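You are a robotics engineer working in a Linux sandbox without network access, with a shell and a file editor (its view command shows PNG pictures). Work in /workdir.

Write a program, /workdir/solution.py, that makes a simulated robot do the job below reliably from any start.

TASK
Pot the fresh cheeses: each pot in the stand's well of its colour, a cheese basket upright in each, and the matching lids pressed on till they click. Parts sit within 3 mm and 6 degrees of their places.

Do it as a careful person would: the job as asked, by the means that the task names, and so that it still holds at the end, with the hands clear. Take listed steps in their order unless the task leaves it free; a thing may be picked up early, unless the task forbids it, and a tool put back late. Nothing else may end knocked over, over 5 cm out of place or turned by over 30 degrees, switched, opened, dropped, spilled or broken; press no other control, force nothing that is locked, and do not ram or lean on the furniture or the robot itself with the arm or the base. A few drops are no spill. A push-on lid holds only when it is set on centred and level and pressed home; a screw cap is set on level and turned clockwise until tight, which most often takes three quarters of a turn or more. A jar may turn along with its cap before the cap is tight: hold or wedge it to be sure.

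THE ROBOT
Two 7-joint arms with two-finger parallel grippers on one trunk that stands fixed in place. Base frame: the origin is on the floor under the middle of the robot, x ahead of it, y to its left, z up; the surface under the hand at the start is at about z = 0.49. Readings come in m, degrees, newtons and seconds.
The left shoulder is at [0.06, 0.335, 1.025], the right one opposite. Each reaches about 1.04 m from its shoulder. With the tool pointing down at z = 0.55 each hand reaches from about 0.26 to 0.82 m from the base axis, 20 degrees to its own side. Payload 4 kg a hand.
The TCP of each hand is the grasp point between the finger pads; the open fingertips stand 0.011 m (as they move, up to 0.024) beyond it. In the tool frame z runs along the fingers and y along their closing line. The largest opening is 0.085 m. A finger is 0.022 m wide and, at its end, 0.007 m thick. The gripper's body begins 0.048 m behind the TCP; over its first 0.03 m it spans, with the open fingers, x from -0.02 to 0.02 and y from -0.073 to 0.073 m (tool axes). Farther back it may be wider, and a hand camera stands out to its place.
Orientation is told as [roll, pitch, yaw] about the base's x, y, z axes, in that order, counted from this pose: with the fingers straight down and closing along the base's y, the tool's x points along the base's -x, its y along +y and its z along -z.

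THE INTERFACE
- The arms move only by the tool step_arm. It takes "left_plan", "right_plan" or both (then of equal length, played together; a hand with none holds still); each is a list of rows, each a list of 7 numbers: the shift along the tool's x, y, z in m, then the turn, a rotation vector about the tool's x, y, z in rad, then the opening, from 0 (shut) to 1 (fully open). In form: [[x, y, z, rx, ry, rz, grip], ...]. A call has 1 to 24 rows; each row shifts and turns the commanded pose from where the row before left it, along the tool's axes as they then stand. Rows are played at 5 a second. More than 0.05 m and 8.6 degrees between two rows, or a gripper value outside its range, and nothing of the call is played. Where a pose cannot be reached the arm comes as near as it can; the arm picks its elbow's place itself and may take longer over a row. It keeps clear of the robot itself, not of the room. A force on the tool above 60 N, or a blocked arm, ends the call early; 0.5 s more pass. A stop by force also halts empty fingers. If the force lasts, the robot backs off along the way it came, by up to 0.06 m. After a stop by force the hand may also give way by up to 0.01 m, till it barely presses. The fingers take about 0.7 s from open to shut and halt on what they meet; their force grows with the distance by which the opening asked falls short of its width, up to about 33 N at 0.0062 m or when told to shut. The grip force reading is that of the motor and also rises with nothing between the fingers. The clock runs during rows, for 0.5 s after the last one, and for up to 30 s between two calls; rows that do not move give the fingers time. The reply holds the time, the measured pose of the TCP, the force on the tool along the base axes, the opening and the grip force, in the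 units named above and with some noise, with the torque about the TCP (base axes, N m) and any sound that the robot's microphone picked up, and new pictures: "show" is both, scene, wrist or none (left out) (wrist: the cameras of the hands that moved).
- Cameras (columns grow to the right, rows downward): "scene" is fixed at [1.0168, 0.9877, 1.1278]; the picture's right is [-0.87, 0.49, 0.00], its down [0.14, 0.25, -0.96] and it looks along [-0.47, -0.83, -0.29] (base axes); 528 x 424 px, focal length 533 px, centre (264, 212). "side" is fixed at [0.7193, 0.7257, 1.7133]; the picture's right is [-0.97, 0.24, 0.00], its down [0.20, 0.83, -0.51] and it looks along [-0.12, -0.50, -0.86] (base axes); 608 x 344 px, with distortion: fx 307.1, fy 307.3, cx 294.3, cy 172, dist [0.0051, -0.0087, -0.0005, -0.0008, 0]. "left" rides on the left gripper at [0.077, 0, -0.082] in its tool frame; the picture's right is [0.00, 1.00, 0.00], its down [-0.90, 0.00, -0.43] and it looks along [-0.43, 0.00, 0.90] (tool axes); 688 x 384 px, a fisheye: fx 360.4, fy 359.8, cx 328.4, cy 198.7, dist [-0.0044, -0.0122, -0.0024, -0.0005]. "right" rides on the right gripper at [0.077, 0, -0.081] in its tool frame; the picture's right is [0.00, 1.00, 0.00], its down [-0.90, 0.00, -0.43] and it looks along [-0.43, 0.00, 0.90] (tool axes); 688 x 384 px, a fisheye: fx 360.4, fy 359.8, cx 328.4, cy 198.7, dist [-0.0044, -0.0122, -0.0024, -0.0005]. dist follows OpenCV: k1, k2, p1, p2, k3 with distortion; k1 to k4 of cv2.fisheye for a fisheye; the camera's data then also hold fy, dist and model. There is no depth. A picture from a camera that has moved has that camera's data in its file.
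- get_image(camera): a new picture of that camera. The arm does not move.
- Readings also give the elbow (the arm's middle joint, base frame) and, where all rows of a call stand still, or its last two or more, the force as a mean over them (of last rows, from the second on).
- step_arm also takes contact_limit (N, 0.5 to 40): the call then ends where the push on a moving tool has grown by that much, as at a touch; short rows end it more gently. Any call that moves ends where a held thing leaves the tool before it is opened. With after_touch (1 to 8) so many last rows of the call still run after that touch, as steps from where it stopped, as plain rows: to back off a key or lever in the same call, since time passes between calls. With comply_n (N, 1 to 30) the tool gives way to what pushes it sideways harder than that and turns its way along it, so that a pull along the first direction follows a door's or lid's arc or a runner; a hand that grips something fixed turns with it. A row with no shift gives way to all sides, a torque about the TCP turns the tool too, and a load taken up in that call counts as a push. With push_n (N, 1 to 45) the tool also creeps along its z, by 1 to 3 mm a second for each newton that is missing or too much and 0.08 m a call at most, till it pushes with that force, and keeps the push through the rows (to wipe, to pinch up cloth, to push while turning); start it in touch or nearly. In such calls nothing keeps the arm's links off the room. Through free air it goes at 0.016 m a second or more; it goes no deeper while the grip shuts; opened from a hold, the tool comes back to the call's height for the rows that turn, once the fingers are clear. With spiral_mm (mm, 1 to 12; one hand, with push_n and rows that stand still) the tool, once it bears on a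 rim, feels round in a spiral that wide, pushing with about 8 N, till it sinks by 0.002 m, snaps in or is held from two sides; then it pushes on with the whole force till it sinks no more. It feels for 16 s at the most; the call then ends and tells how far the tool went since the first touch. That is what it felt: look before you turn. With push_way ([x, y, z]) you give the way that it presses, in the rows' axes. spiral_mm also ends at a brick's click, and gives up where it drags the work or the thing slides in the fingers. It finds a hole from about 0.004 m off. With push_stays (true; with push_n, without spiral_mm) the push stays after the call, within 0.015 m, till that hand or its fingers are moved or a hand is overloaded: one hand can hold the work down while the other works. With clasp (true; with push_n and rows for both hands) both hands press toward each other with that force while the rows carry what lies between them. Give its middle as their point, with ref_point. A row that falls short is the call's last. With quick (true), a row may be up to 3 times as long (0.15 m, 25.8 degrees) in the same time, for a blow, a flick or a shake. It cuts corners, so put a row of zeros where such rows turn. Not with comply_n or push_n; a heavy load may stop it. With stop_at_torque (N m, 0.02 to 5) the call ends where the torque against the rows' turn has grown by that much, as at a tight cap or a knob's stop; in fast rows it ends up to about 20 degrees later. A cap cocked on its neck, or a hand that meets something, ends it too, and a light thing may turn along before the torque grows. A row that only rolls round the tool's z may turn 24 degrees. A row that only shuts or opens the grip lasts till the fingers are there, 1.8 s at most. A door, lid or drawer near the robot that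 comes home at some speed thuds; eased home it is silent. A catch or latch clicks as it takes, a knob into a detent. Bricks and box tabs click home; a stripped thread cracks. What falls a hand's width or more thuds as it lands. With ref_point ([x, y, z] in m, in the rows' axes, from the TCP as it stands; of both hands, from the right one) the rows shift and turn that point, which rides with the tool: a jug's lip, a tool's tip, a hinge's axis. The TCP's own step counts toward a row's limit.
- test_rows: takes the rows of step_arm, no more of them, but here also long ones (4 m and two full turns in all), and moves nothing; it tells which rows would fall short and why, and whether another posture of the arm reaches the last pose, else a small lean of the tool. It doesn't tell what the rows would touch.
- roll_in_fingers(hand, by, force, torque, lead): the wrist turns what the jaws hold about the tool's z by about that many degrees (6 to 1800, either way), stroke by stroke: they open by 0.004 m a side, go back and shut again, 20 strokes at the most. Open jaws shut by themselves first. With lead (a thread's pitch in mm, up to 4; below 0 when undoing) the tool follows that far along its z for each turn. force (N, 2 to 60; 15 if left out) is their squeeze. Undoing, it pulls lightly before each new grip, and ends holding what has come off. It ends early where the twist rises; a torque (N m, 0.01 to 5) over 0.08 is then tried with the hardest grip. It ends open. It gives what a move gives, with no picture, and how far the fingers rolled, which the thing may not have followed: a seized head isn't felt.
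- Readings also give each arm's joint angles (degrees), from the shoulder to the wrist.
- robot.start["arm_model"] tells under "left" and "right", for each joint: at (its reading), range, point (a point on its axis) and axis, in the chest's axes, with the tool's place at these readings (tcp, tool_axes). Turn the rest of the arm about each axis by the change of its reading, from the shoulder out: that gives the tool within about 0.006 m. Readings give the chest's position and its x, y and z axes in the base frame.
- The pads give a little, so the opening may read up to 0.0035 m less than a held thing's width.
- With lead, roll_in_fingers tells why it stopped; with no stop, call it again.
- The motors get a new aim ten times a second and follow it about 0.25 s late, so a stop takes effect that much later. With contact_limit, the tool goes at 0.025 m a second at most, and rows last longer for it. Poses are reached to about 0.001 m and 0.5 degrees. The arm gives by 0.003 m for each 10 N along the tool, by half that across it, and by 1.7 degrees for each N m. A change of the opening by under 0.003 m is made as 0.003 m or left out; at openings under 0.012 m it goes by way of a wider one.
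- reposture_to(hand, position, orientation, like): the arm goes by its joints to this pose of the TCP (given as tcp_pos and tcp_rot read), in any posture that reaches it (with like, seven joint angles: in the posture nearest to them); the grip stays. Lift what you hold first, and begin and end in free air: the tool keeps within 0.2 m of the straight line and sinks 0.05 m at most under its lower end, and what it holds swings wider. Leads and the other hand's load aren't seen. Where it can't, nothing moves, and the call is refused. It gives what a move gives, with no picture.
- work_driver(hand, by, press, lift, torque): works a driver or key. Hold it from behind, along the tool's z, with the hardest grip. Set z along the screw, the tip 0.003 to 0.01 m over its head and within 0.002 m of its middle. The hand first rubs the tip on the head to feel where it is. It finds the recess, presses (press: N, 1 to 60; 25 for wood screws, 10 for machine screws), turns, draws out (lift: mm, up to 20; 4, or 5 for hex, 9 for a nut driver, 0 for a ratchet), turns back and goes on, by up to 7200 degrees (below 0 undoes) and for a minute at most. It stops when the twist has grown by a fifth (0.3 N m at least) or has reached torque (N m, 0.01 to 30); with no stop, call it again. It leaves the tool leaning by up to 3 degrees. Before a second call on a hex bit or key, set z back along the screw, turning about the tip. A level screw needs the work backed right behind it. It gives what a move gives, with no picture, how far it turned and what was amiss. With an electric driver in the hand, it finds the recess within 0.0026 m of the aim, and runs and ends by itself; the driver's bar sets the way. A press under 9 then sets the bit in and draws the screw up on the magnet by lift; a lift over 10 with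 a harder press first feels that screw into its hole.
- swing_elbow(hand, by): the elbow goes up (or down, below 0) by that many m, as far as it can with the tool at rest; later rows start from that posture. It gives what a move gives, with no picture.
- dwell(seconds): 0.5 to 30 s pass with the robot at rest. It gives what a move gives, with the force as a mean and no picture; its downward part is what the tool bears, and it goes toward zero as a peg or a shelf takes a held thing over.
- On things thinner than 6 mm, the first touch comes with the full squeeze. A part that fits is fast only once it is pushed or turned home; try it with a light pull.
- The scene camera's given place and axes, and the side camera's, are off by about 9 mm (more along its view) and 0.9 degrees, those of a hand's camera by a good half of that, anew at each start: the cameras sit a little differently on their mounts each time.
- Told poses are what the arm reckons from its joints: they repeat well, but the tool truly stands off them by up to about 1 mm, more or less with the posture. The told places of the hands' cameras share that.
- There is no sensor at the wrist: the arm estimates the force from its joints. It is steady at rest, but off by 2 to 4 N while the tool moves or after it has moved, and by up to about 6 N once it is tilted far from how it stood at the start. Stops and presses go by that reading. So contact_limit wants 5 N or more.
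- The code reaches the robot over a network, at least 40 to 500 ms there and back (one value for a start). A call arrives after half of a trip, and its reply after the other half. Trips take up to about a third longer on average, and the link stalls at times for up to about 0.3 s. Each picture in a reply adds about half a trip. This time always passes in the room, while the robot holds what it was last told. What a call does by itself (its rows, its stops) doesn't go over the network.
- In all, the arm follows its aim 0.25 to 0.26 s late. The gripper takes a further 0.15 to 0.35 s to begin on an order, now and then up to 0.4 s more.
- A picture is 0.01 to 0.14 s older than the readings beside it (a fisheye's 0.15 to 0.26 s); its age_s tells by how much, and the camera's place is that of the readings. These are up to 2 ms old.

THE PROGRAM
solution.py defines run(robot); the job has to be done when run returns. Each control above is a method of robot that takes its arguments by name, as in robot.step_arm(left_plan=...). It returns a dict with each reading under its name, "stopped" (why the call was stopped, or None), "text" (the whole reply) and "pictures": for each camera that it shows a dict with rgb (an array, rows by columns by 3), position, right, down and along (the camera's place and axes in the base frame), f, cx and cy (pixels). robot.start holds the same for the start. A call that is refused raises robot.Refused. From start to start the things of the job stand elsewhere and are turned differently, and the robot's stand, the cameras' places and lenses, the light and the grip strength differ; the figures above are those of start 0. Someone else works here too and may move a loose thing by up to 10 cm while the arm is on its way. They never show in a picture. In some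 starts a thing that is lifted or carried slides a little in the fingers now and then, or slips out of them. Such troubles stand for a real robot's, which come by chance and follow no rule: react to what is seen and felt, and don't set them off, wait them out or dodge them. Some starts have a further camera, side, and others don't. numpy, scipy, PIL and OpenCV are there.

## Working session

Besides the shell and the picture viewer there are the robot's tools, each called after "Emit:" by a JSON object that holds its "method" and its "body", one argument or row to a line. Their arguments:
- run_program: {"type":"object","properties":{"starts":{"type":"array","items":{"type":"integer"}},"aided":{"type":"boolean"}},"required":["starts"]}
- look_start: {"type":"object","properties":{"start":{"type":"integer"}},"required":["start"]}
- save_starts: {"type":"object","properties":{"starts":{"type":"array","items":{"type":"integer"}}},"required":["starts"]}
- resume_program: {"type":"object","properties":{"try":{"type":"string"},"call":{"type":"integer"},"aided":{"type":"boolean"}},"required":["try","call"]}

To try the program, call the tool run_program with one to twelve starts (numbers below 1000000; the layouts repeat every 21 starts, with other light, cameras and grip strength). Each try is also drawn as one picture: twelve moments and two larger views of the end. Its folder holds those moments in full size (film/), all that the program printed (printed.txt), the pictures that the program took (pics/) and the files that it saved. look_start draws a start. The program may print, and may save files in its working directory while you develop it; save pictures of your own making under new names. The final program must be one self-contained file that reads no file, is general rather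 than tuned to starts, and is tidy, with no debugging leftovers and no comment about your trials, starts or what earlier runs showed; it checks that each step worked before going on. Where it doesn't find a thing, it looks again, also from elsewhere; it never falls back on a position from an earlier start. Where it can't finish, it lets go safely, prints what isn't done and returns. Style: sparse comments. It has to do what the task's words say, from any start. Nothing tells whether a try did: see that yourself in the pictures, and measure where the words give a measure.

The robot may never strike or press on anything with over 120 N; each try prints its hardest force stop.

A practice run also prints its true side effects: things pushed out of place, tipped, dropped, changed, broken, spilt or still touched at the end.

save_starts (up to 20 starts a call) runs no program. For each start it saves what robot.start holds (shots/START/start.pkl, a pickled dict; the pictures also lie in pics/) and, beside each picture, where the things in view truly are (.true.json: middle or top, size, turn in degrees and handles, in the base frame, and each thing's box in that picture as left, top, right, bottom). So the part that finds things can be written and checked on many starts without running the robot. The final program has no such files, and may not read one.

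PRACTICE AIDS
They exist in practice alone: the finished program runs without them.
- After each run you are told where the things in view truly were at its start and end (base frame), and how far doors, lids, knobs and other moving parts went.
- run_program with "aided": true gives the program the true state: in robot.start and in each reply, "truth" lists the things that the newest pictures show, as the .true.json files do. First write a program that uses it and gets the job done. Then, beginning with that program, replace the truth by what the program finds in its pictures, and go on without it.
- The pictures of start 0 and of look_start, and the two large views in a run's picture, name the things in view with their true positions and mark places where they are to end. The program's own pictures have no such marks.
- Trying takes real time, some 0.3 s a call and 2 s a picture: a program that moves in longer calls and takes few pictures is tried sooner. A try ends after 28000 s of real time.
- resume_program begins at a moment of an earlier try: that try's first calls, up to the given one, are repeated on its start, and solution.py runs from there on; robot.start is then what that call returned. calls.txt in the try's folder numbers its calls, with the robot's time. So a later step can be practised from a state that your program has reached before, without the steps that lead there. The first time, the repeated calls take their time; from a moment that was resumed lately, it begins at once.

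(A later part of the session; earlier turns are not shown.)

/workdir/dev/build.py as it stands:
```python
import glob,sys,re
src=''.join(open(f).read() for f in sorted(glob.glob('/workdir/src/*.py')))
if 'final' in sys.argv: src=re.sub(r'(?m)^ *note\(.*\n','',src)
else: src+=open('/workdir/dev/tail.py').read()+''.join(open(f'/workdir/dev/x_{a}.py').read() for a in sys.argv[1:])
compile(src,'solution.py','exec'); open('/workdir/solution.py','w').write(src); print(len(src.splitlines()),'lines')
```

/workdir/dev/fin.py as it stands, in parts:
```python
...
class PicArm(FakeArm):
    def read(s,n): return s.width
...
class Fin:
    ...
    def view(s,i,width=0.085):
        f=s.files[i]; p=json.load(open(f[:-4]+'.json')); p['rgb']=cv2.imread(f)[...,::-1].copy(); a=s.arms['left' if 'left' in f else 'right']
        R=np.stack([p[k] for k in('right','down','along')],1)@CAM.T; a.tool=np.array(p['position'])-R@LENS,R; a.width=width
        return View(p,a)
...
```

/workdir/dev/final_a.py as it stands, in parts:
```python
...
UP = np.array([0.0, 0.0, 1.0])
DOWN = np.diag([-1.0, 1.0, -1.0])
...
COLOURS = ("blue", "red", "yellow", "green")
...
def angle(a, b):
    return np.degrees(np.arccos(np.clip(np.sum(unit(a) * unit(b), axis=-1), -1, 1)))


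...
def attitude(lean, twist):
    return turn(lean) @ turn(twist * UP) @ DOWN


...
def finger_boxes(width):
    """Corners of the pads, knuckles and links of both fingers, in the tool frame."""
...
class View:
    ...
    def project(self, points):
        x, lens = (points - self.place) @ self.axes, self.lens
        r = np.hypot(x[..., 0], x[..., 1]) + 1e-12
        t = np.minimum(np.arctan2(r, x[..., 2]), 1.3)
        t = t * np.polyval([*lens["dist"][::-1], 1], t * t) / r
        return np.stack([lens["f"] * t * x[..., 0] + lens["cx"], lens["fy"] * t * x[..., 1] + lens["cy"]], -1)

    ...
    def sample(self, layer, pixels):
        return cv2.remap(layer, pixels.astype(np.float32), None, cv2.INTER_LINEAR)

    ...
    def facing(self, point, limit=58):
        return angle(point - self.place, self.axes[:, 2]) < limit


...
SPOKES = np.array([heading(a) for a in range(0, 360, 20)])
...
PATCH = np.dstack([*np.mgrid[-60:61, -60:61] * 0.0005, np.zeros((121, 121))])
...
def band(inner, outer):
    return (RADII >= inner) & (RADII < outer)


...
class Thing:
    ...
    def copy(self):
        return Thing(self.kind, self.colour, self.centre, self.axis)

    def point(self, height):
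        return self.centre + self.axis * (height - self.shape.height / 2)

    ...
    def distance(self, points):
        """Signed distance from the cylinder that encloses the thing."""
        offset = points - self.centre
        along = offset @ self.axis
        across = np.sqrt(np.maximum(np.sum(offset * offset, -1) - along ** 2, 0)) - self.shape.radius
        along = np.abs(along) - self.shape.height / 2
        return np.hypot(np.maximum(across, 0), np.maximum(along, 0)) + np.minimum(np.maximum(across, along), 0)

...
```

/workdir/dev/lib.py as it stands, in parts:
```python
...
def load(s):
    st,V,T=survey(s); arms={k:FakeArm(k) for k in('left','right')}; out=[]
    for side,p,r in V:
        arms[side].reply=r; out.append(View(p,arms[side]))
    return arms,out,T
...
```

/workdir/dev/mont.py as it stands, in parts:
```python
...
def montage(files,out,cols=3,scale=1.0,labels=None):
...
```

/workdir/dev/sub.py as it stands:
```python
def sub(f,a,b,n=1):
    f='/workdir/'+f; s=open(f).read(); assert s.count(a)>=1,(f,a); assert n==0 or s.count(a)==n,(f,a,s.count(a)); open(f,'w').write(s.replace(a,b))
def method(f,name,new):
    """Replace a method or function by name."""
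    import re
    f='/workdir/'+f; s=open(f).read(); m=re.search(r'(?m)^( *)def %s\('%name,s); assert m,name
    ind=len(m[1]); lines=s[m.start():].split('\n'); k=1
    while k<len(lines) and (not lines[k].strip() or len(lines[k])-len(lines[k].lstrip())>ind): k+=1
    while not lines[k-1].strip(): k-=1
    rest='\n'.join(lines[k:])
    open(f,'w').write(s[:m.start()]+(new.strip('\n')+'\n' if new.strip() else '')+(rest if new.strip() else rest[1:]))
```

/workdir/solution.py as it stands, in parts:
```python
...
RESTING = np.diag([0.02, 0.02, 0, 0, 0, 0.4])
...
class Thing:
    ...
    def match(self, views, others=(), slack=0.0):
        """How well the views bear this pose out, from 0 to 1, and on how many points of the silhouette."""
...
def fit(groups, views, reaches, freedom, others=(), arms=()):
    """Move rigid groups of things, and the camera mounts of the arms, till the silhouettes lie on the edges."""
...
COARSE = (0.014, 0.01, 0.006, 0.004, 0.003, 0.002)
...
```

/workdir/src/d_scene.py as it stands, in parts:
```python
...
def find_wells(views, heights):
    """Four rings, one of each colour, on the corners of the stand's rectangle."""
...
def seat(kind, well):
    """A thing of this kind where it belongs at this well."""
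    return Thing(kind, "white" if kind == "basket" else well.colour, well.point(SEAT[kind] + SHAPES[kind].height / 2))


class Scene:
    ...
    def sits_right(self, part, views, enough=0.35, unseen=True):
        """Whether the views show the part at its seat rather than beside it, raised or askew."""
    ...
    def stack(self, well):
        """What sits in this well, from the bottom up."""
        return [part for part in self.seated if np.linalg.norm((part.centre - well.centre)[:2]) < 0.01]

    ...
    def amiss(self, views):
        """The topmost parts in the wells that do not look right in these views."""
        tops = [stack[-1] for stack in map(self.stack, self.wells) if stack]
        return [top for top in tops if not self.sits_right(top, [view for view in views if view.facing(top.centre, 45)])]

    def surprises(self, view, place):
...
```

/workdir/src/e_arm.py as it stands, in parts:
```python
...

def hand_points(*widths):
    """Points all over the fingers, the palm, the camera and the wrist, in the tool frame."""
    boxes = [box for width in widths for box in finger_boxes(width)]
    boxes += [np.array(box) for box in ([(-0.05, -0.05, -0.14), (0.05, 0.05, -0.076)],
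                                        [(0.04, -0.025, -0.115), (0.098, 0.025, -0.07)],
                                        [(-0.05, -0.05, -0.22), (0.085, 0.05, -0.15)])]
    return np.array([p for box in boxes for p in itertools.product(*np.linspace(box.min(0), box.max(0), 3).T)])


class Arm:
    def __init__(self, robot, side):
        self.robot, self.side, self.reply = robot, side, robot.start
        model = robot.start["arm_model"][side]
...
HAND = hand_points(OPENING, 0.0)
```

View /workdir/v/a.png

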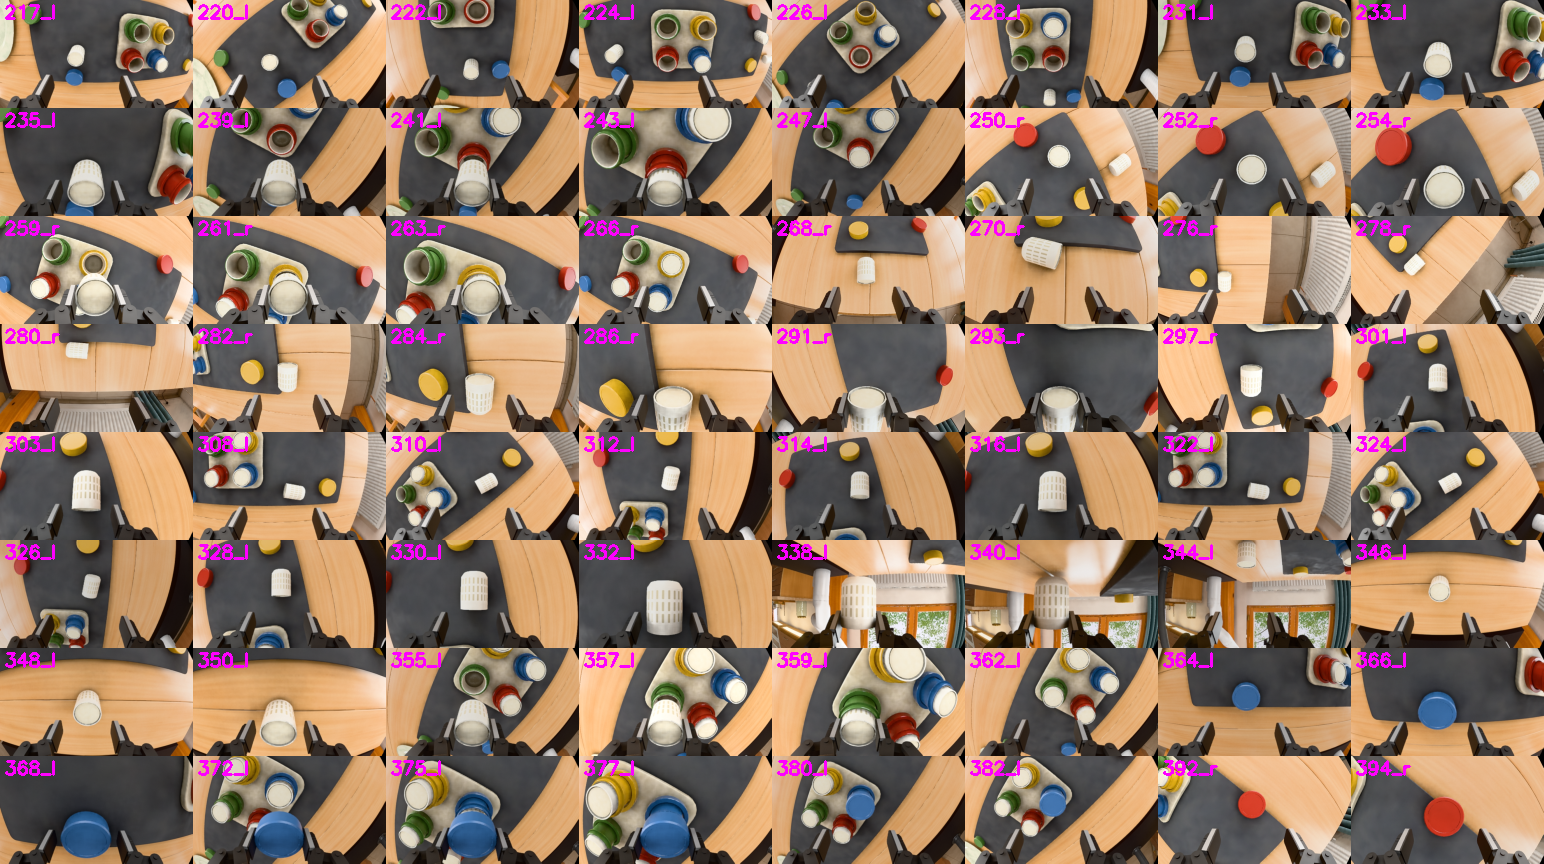

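```bash
cd /workdir; cat > /tmp/q.py <<'E'
exec(open('/workdir/dev/fin.py').read())
r=Fin('020_start501')
for i in (303,316,330):
    p,R=r.view(i).tool; print(i,p,R[:,2],R[:,0],'basket top in tool frame',[(np.array([x,0.082+0.022*s,0.86])-p)@R for x,s in((0.615,-1),(0.615,0))])
f=sorted(glob.glob('/workdir/runs/020_start500/film/*.png')); print(f[-3:])
im=cv2.imread(f[-1]); print(im.shape)
cv2.imwrite('/workdir/v/a.png',cv2.resize(im[:260,220:500],None,fx=3.5,fy=3.5,interpolation=cv2.INTER_CUBIC))
E
python3 /tmp/q.py; sed -n 262,290p runs/020_start501/calls.txt | paste - - - -; cat runs/020_start500/pics/000_scene.json
```

```text
303 [ 0.568 -0.015  0.842] [-0.137 -0.69  -0.711] [-0.118 -0.701  0.704] basket top in tool frame [array([-0.046, -0.032, -0.071]), array([-0.061, -0.028, -0.086])]
316 [ 0.569 -0.017  0.843] [-0.14  -0.696 -0.705] [-0.122 -0.694  0.71 ] basket top in tool frame [array([-0.047, -0.031, -0.072]), array([-0.062, -0.027, -0.087])]
330 [ 0.57  -0.014  0.855] [-0.105 -0.483 -0.869] [-0.152 -0.856  0.494] basket top in tool frame [array([-0.068, -0.031, -0.045]), array([-0.087, -0.027, -0.055])]
['/workdir/runs/020_start500/film/09_579s.png', '/workdir/runs/020_start500/film/10_822s.png', '/workdir/runs/020_start500/film/11_908s.png']
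(400, 640, 3)
262 422.6 s step_arm	263 422.7 s get_image	264 424.3 s step_arm	265 424.4 s get_image
266 426.0 s step_arm	267 427.2 s step_arm	268 428.6 s step_arm	269 432.7 s step_arm
270 432.8 s get_image	271 435.2 s step_arm	272 435.3 s get_image	273 438.4 s step_arm
274 438.4 s get_image	275 442.5 s step_arm	276 442.5 s get_image	277 444.0 s step_arm
278 444.1 s get_image	279 445.8 s step_arm	280 446.9 s step_arm	281 448.5 s step_arm
282 452.8 s step_arm	283 452.9 s get_image	284 455.4 s step_arm	285 455.4 s get_image
286 458.4 s step_arm	287 458.6 s get_image	288 462.6 s step_arm	289 462.7 s get_image
290 464.0 s step_arm			
{"position": [0.363, 0.9222, 1.3303], "right": [-0.935, -0.3545, 0.0], "down": [-0.171, 0.451, -0.876], "along": [0.3106, -0.8191, -0.4823], "f": 532.2, "cx": 264.0, "cy": 212.0, "age_s": 0.106}
```

View /workdir/v/a.png

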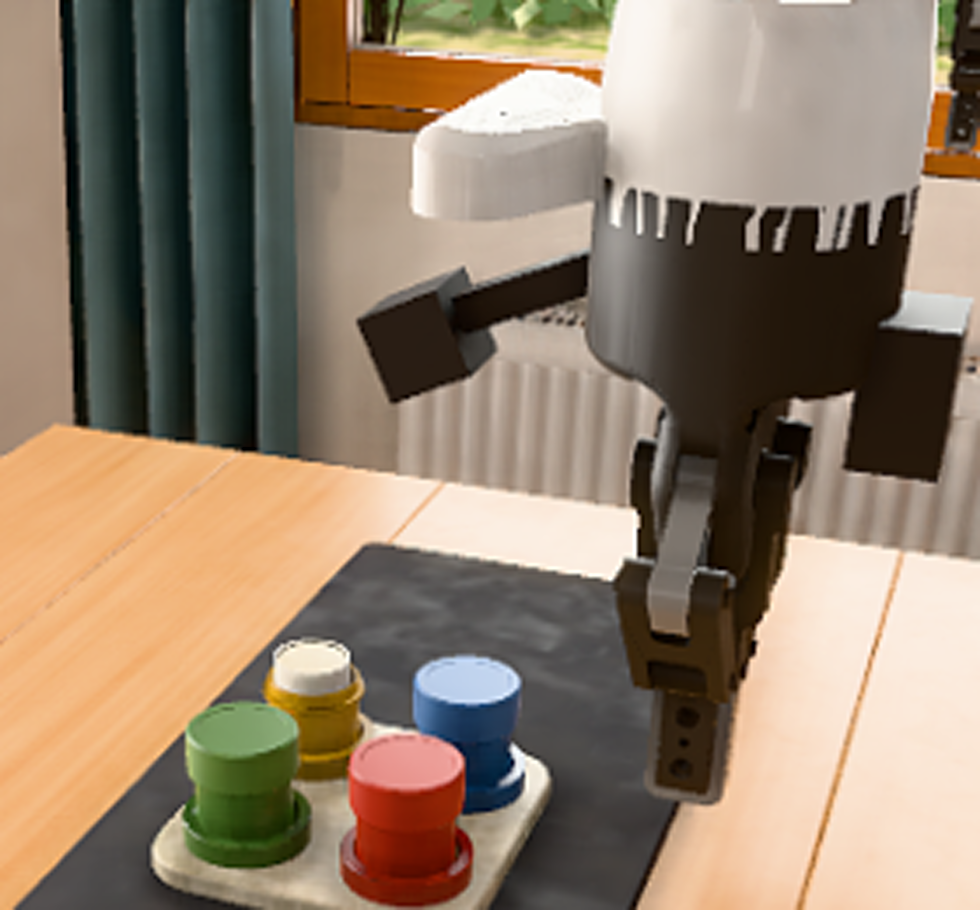

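```bash
cd /workdir; cat > /tmp/q.py <<'E'
exec(open('/workdir/dev/fin.py').read())
def overlay(im,c,p,R,s,off,shift=(0,0),k=4):
    A=np.stack([c[n] for n in('right','down','along')],1)
    def P(X):
        x=(p+X@R.T-c['position'])@A; return ((x[...,:2]/x[...,2:]*c['f']+[c['cx'],c['cy']])*s+off+shift)*k
    im=cv2.resize(im,None,fx=k,fy=k,interpolation=cv2.INTER_CUBIC); im=np.uint8(255*(im/255)**0.6)
    def box(lo,hi,col):
        C=np.array(list(itertools.product(*zip(lo,hi))))
        for a,b in itertools.combinations(C,2):
            if (a!=b).sum()==1: cv2.line(im,tuple(np.int32(P(a))),tuple(np.int32(P(b))),col,1)
    box((-.011,-.008,-.014),(.011,.008,.024),(0,255,0)); box((-.06,-.013,-.112),(-.037,.013,-.072),(255,0,255)); box((.04,-.025,-.115),(.098,.025,-.07),(255,255,0))
    for z in(-.085,-.14): cv2.polylines(im,[np.int32(P(0.0375*SPOKES+z*UP))],True,(0,255,0),1)
    m=np.int32(P(-0.06*UP)); return im[max(m[1]-480,0):m[1]+480,max(m[0]-450,0):m[0]+450]
im=cv2.imread('/workdir/runs/020_start500/film/11_908s.png'); c=json.load(open('/workdir/runs/020_start500/pics/000_scene.json'))
cv2.imwrite('/workdir/v/a.png',overlay(im,c,np.array([.43,.475,1.085]),attitude(np.zeros(3),np.pi),400/424,np.array([(640-528*400/424)/2,0]),eval(sys.argv[1])))
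E
python3 /tmp/q.py "(0,0)"
```

```text
(no output)
```

View /workdir/v/a.png

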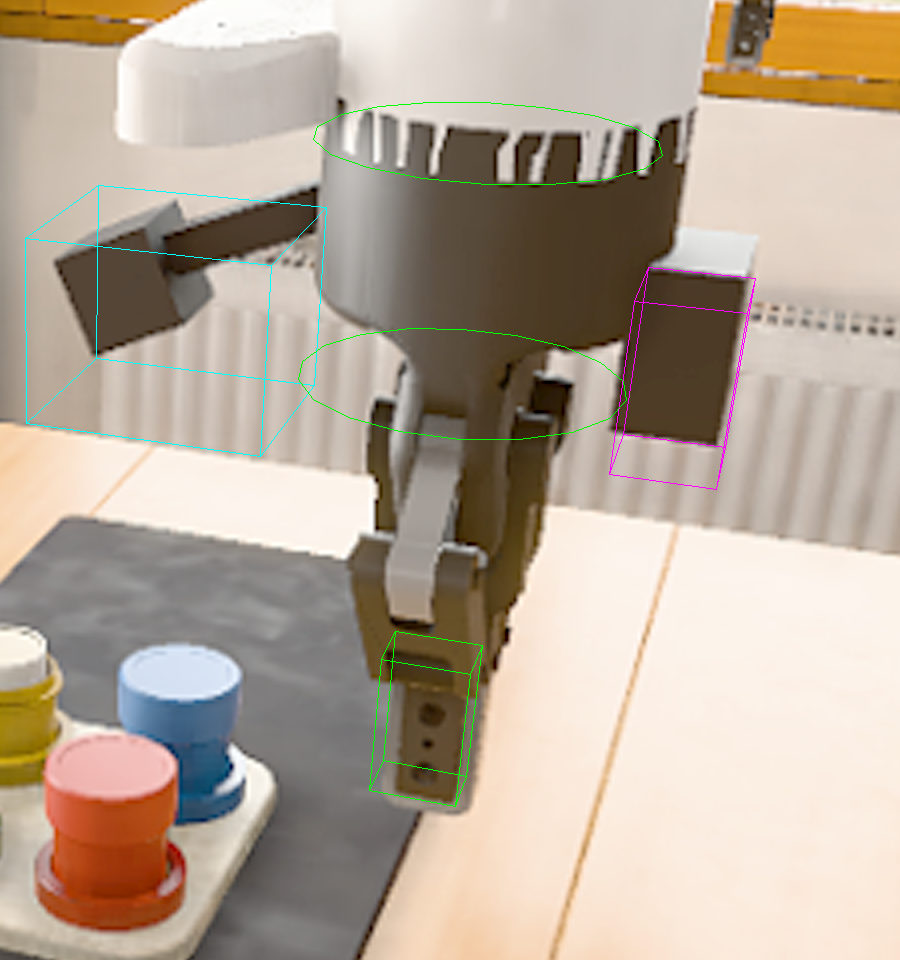

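```bash
cd /workdir; python3 - <<'E'
import sys; sys.path.insert(0,'dev')
from sub import *
method('src/e_arm.py','hand_points','''
def hand_points(*widths):
    """Points all over the fingers, the palm, the block on its back, the camera and the wrist, in the tool frame."""
    boxes = [box for width in widths for box in finger_boxes(width)]
    boxes += [np.array(box) for box in ([(-0.038, -0.04, -0.14), (0.038, 0.04, -0.07)],
                                        [(-0.061, -0.018, -0.126), (-0.034, 0.018, -0.078)],
                                        [(0.04, -0.025, -0.12), (0.098, 0.025, -0.07)],
                                        [(-0.048, -0.048, -0.21), (0.088, 0.048, -0.138)])]
    grids = [[np.linspace(side.min(), side.max(), max(3, int(np.ptp(side) / 0.025) + 2)) for side in box.T]
             for box in boxes]
    return np.array([point for grid in grids for point in itertools.product(*grid)])
''')
sub('src/d_scene.py',"""        return [top for top in tops if not self.sits_right(top, [view for view in views if view.facing(top.centre, 45)])]""","""        return [top for top in tops
                if not self.sits_right(top, [view for view in views if view.facing(top.centre, 45)])]""")
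E
cat > /tmp/q.py <<'E'
exec(open('/workdir/dev/fin.py').read())
print(len(HAND))
r=Fin('020_start501'); p,R=r.view(303).tool; b=Thing('basket','white',[.615,.082,.831])
print('501',[round(b.distance(p+(HAND+s*UP)@R.T).min(),4) for s in(0,.01,.045)])
R=Rotation.from_euler('xyz',[.2,44.6,90.1],degrees=True).as_matrix()@DOWN; b=Thing('basket','white',[.614,.132,.831])
print('455',b.distance(np.array([.6226,.0194,.8374])+HAND@R.T).min())
E
python3 /tmp/q.py
time (OMP_NUM_THREADS=1 timeout 500 python3 dev/t23.py 0 > /tmp/a0 &  OMP_NUM_THREADS=1 timeout 500 python3 dev/t23.py 1 > /tmp/a1; wait); sort /tmp/a0 /tmp/a1 | paste - - - 
```

```text
675
501 [np.float64(-0.0056), np.float64(-0.0057), np.float64(-0.0035)]
455 -0.0052767565693518405
252 PPP_uPBBBBLLLL 12	257 PPPuPBBBBLLLL 12	259 PPPP_BBBuBLLLL 12
260 PPPPBBBBLLLL 12	261 PPPPBBBBLLLL 12	263 PuPPPBBBBLLLL 12
420 PPP_uPBBBBLLLL 12	421 PPPPBBBBLLLL 12	422 PPPPBBBBLLLL 12
423 PPPPBBB_uBLLLL 12	424 PuPPP_uBBBBLLLL 12	425 PPPuPBBBBuLLLL 12
426 uP_PuPPBBBBLLLL 12	427 PPPP_BBBuBLLLL 12	428 PPPPBBBBLLLL 12
429 PPPPBBBBLLLL 12	441 PPP_uPBBBBLLLL 12	447 uP_PuPPBBBBLLLL 12
451 uP_PPPB_uBBBLLLL 12	452 P_uPPPBBBBLLLL 12	453 PP_uPPBBBBLLLL 12
454 PPPPBBBBLLLL 12	455 PPPPBBuBBLLLL 12	456 uPPPPBBBBLLLL 12
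457 PPPPBBBBLLLL 12	458 PPPPBBB_uBLLLL 12	459 PPuPuPBBBuBLLLL 12
460 PPPPBBB_uBLLLL 12		
real	1m17.837s
user	2m30.003s
sys	0m0.120s
```

```bash
cd /workdir; cat > dev/t27.py <<'E'
"""Crops of the four baskets in their pots, from the last hand picture in which each shows before its lid goes on."""
exec(open('/workdir/dev/fin.py').read())
rows=[]
for d in sorted(glob.glob(f'/workdir/runs/{sys.argv[1]}*')):
    r=Fin(d.split('/')[-1]); N=sorted(r.files); wells=None
    for i in N[:4]:
        wells=wells or find_wells([r.view(i)],[0.808])
    for w in wells: w.centre[2]=0.805
    best={}
    for i in N[len(N)//4:]:
        p=json.load(open(r.files[i][:-4]+'.json')); v=None
        for w in wells:
            b=seat('basket',w); top=b.point(.058); ray=top-p['position']; dist=np.linalg.norm(ray)
            if angle(ray,np.array(p['along']))>32 or dist>.27 or ray[2]/dist>-.65: continue
            v=v or r.view(i,0.062); pix=v.project(top+PATCH*1.35); face=v.sample(v.rgb,pix); mid=band(0,.011)
            white=v.sample(v.layers['white'],pix)[mid].mean()/255; free=v.sample(v.free,pix)[band(0,.02)].mean()/255
            if white>.8 and free>.95 and (w.colour not in best or dist<best[w.colour][0]+.03): best[w.colour]=(min(dist,best.get(w.colour,[9])[0]),i,face)
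    row=[]
    for c in COLOURS:
        im=best[c][2][...,::-1].copy() if c in best else np.zeros((121,121,3),np.uint8)
        cv2.putText(im,f"{d[-3:]} {best[c][1] if c in best else ''}",(2,11),0,.38,(255,0,255),1); row.append(im)
    rows.append(np.hstack(row))
montage(rows,'/workdir/v/a.png',3)
E
time python3 dev/t27.py 020_
```

```text
real	0m30.739s
user	0m26.520s
sys	0m4.182s
```

View /workdir/v/a.png

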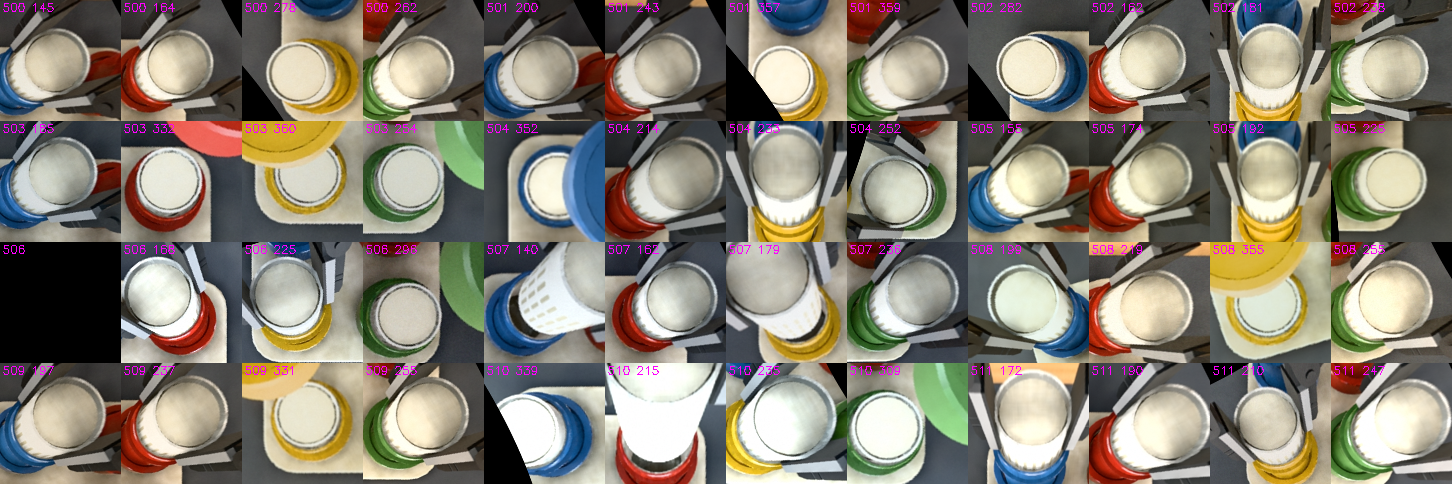

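```bash
cd /workdir; python3 - <<'E'
import sys; sys.path.insert(0,'dev')
from sub import *
sub('dev/t27.py',"""            if angle(ray,np.array(p['along']))>32 or dist>.27 or ray[2]/dist>-.65: continue""","""            if angle(ray,np.array(p['along']))>45 or not .135<dist<.3 or ray[2]/dist>-.6: continue""")
sub('dev/t27.py',"""            if white>.8 and free>.95 and (w.colour not in best or dist<best[w.colour][0]+.03): best[w.colour]=(min(dist,best.get(w.colour,[9])[0]),i,face)""",
"""            if white<.6 or free<.9: continue
            q=b.match([v],[seat('pot',x) for x in wells],.002)[0]-dist+free
            if w.colour not in best or q>best[w.colour][0]: best[w.colour]=(q,i,face)""")
sub('dev/t27.py',"""    for w in wells: w.centre[2]=0.805
""","""    for w in wells: w.centre[2]=0.805
    fit([wells],[r.view(i) for i in N[1:4]],COARSE,RESTING)
""")
E
python3 dev/t27.py 020_; python3 dev/build.py final; awk 'length>120' solution.py; cp solution.py dev/final_b.py
```

```text
1482 lines
```

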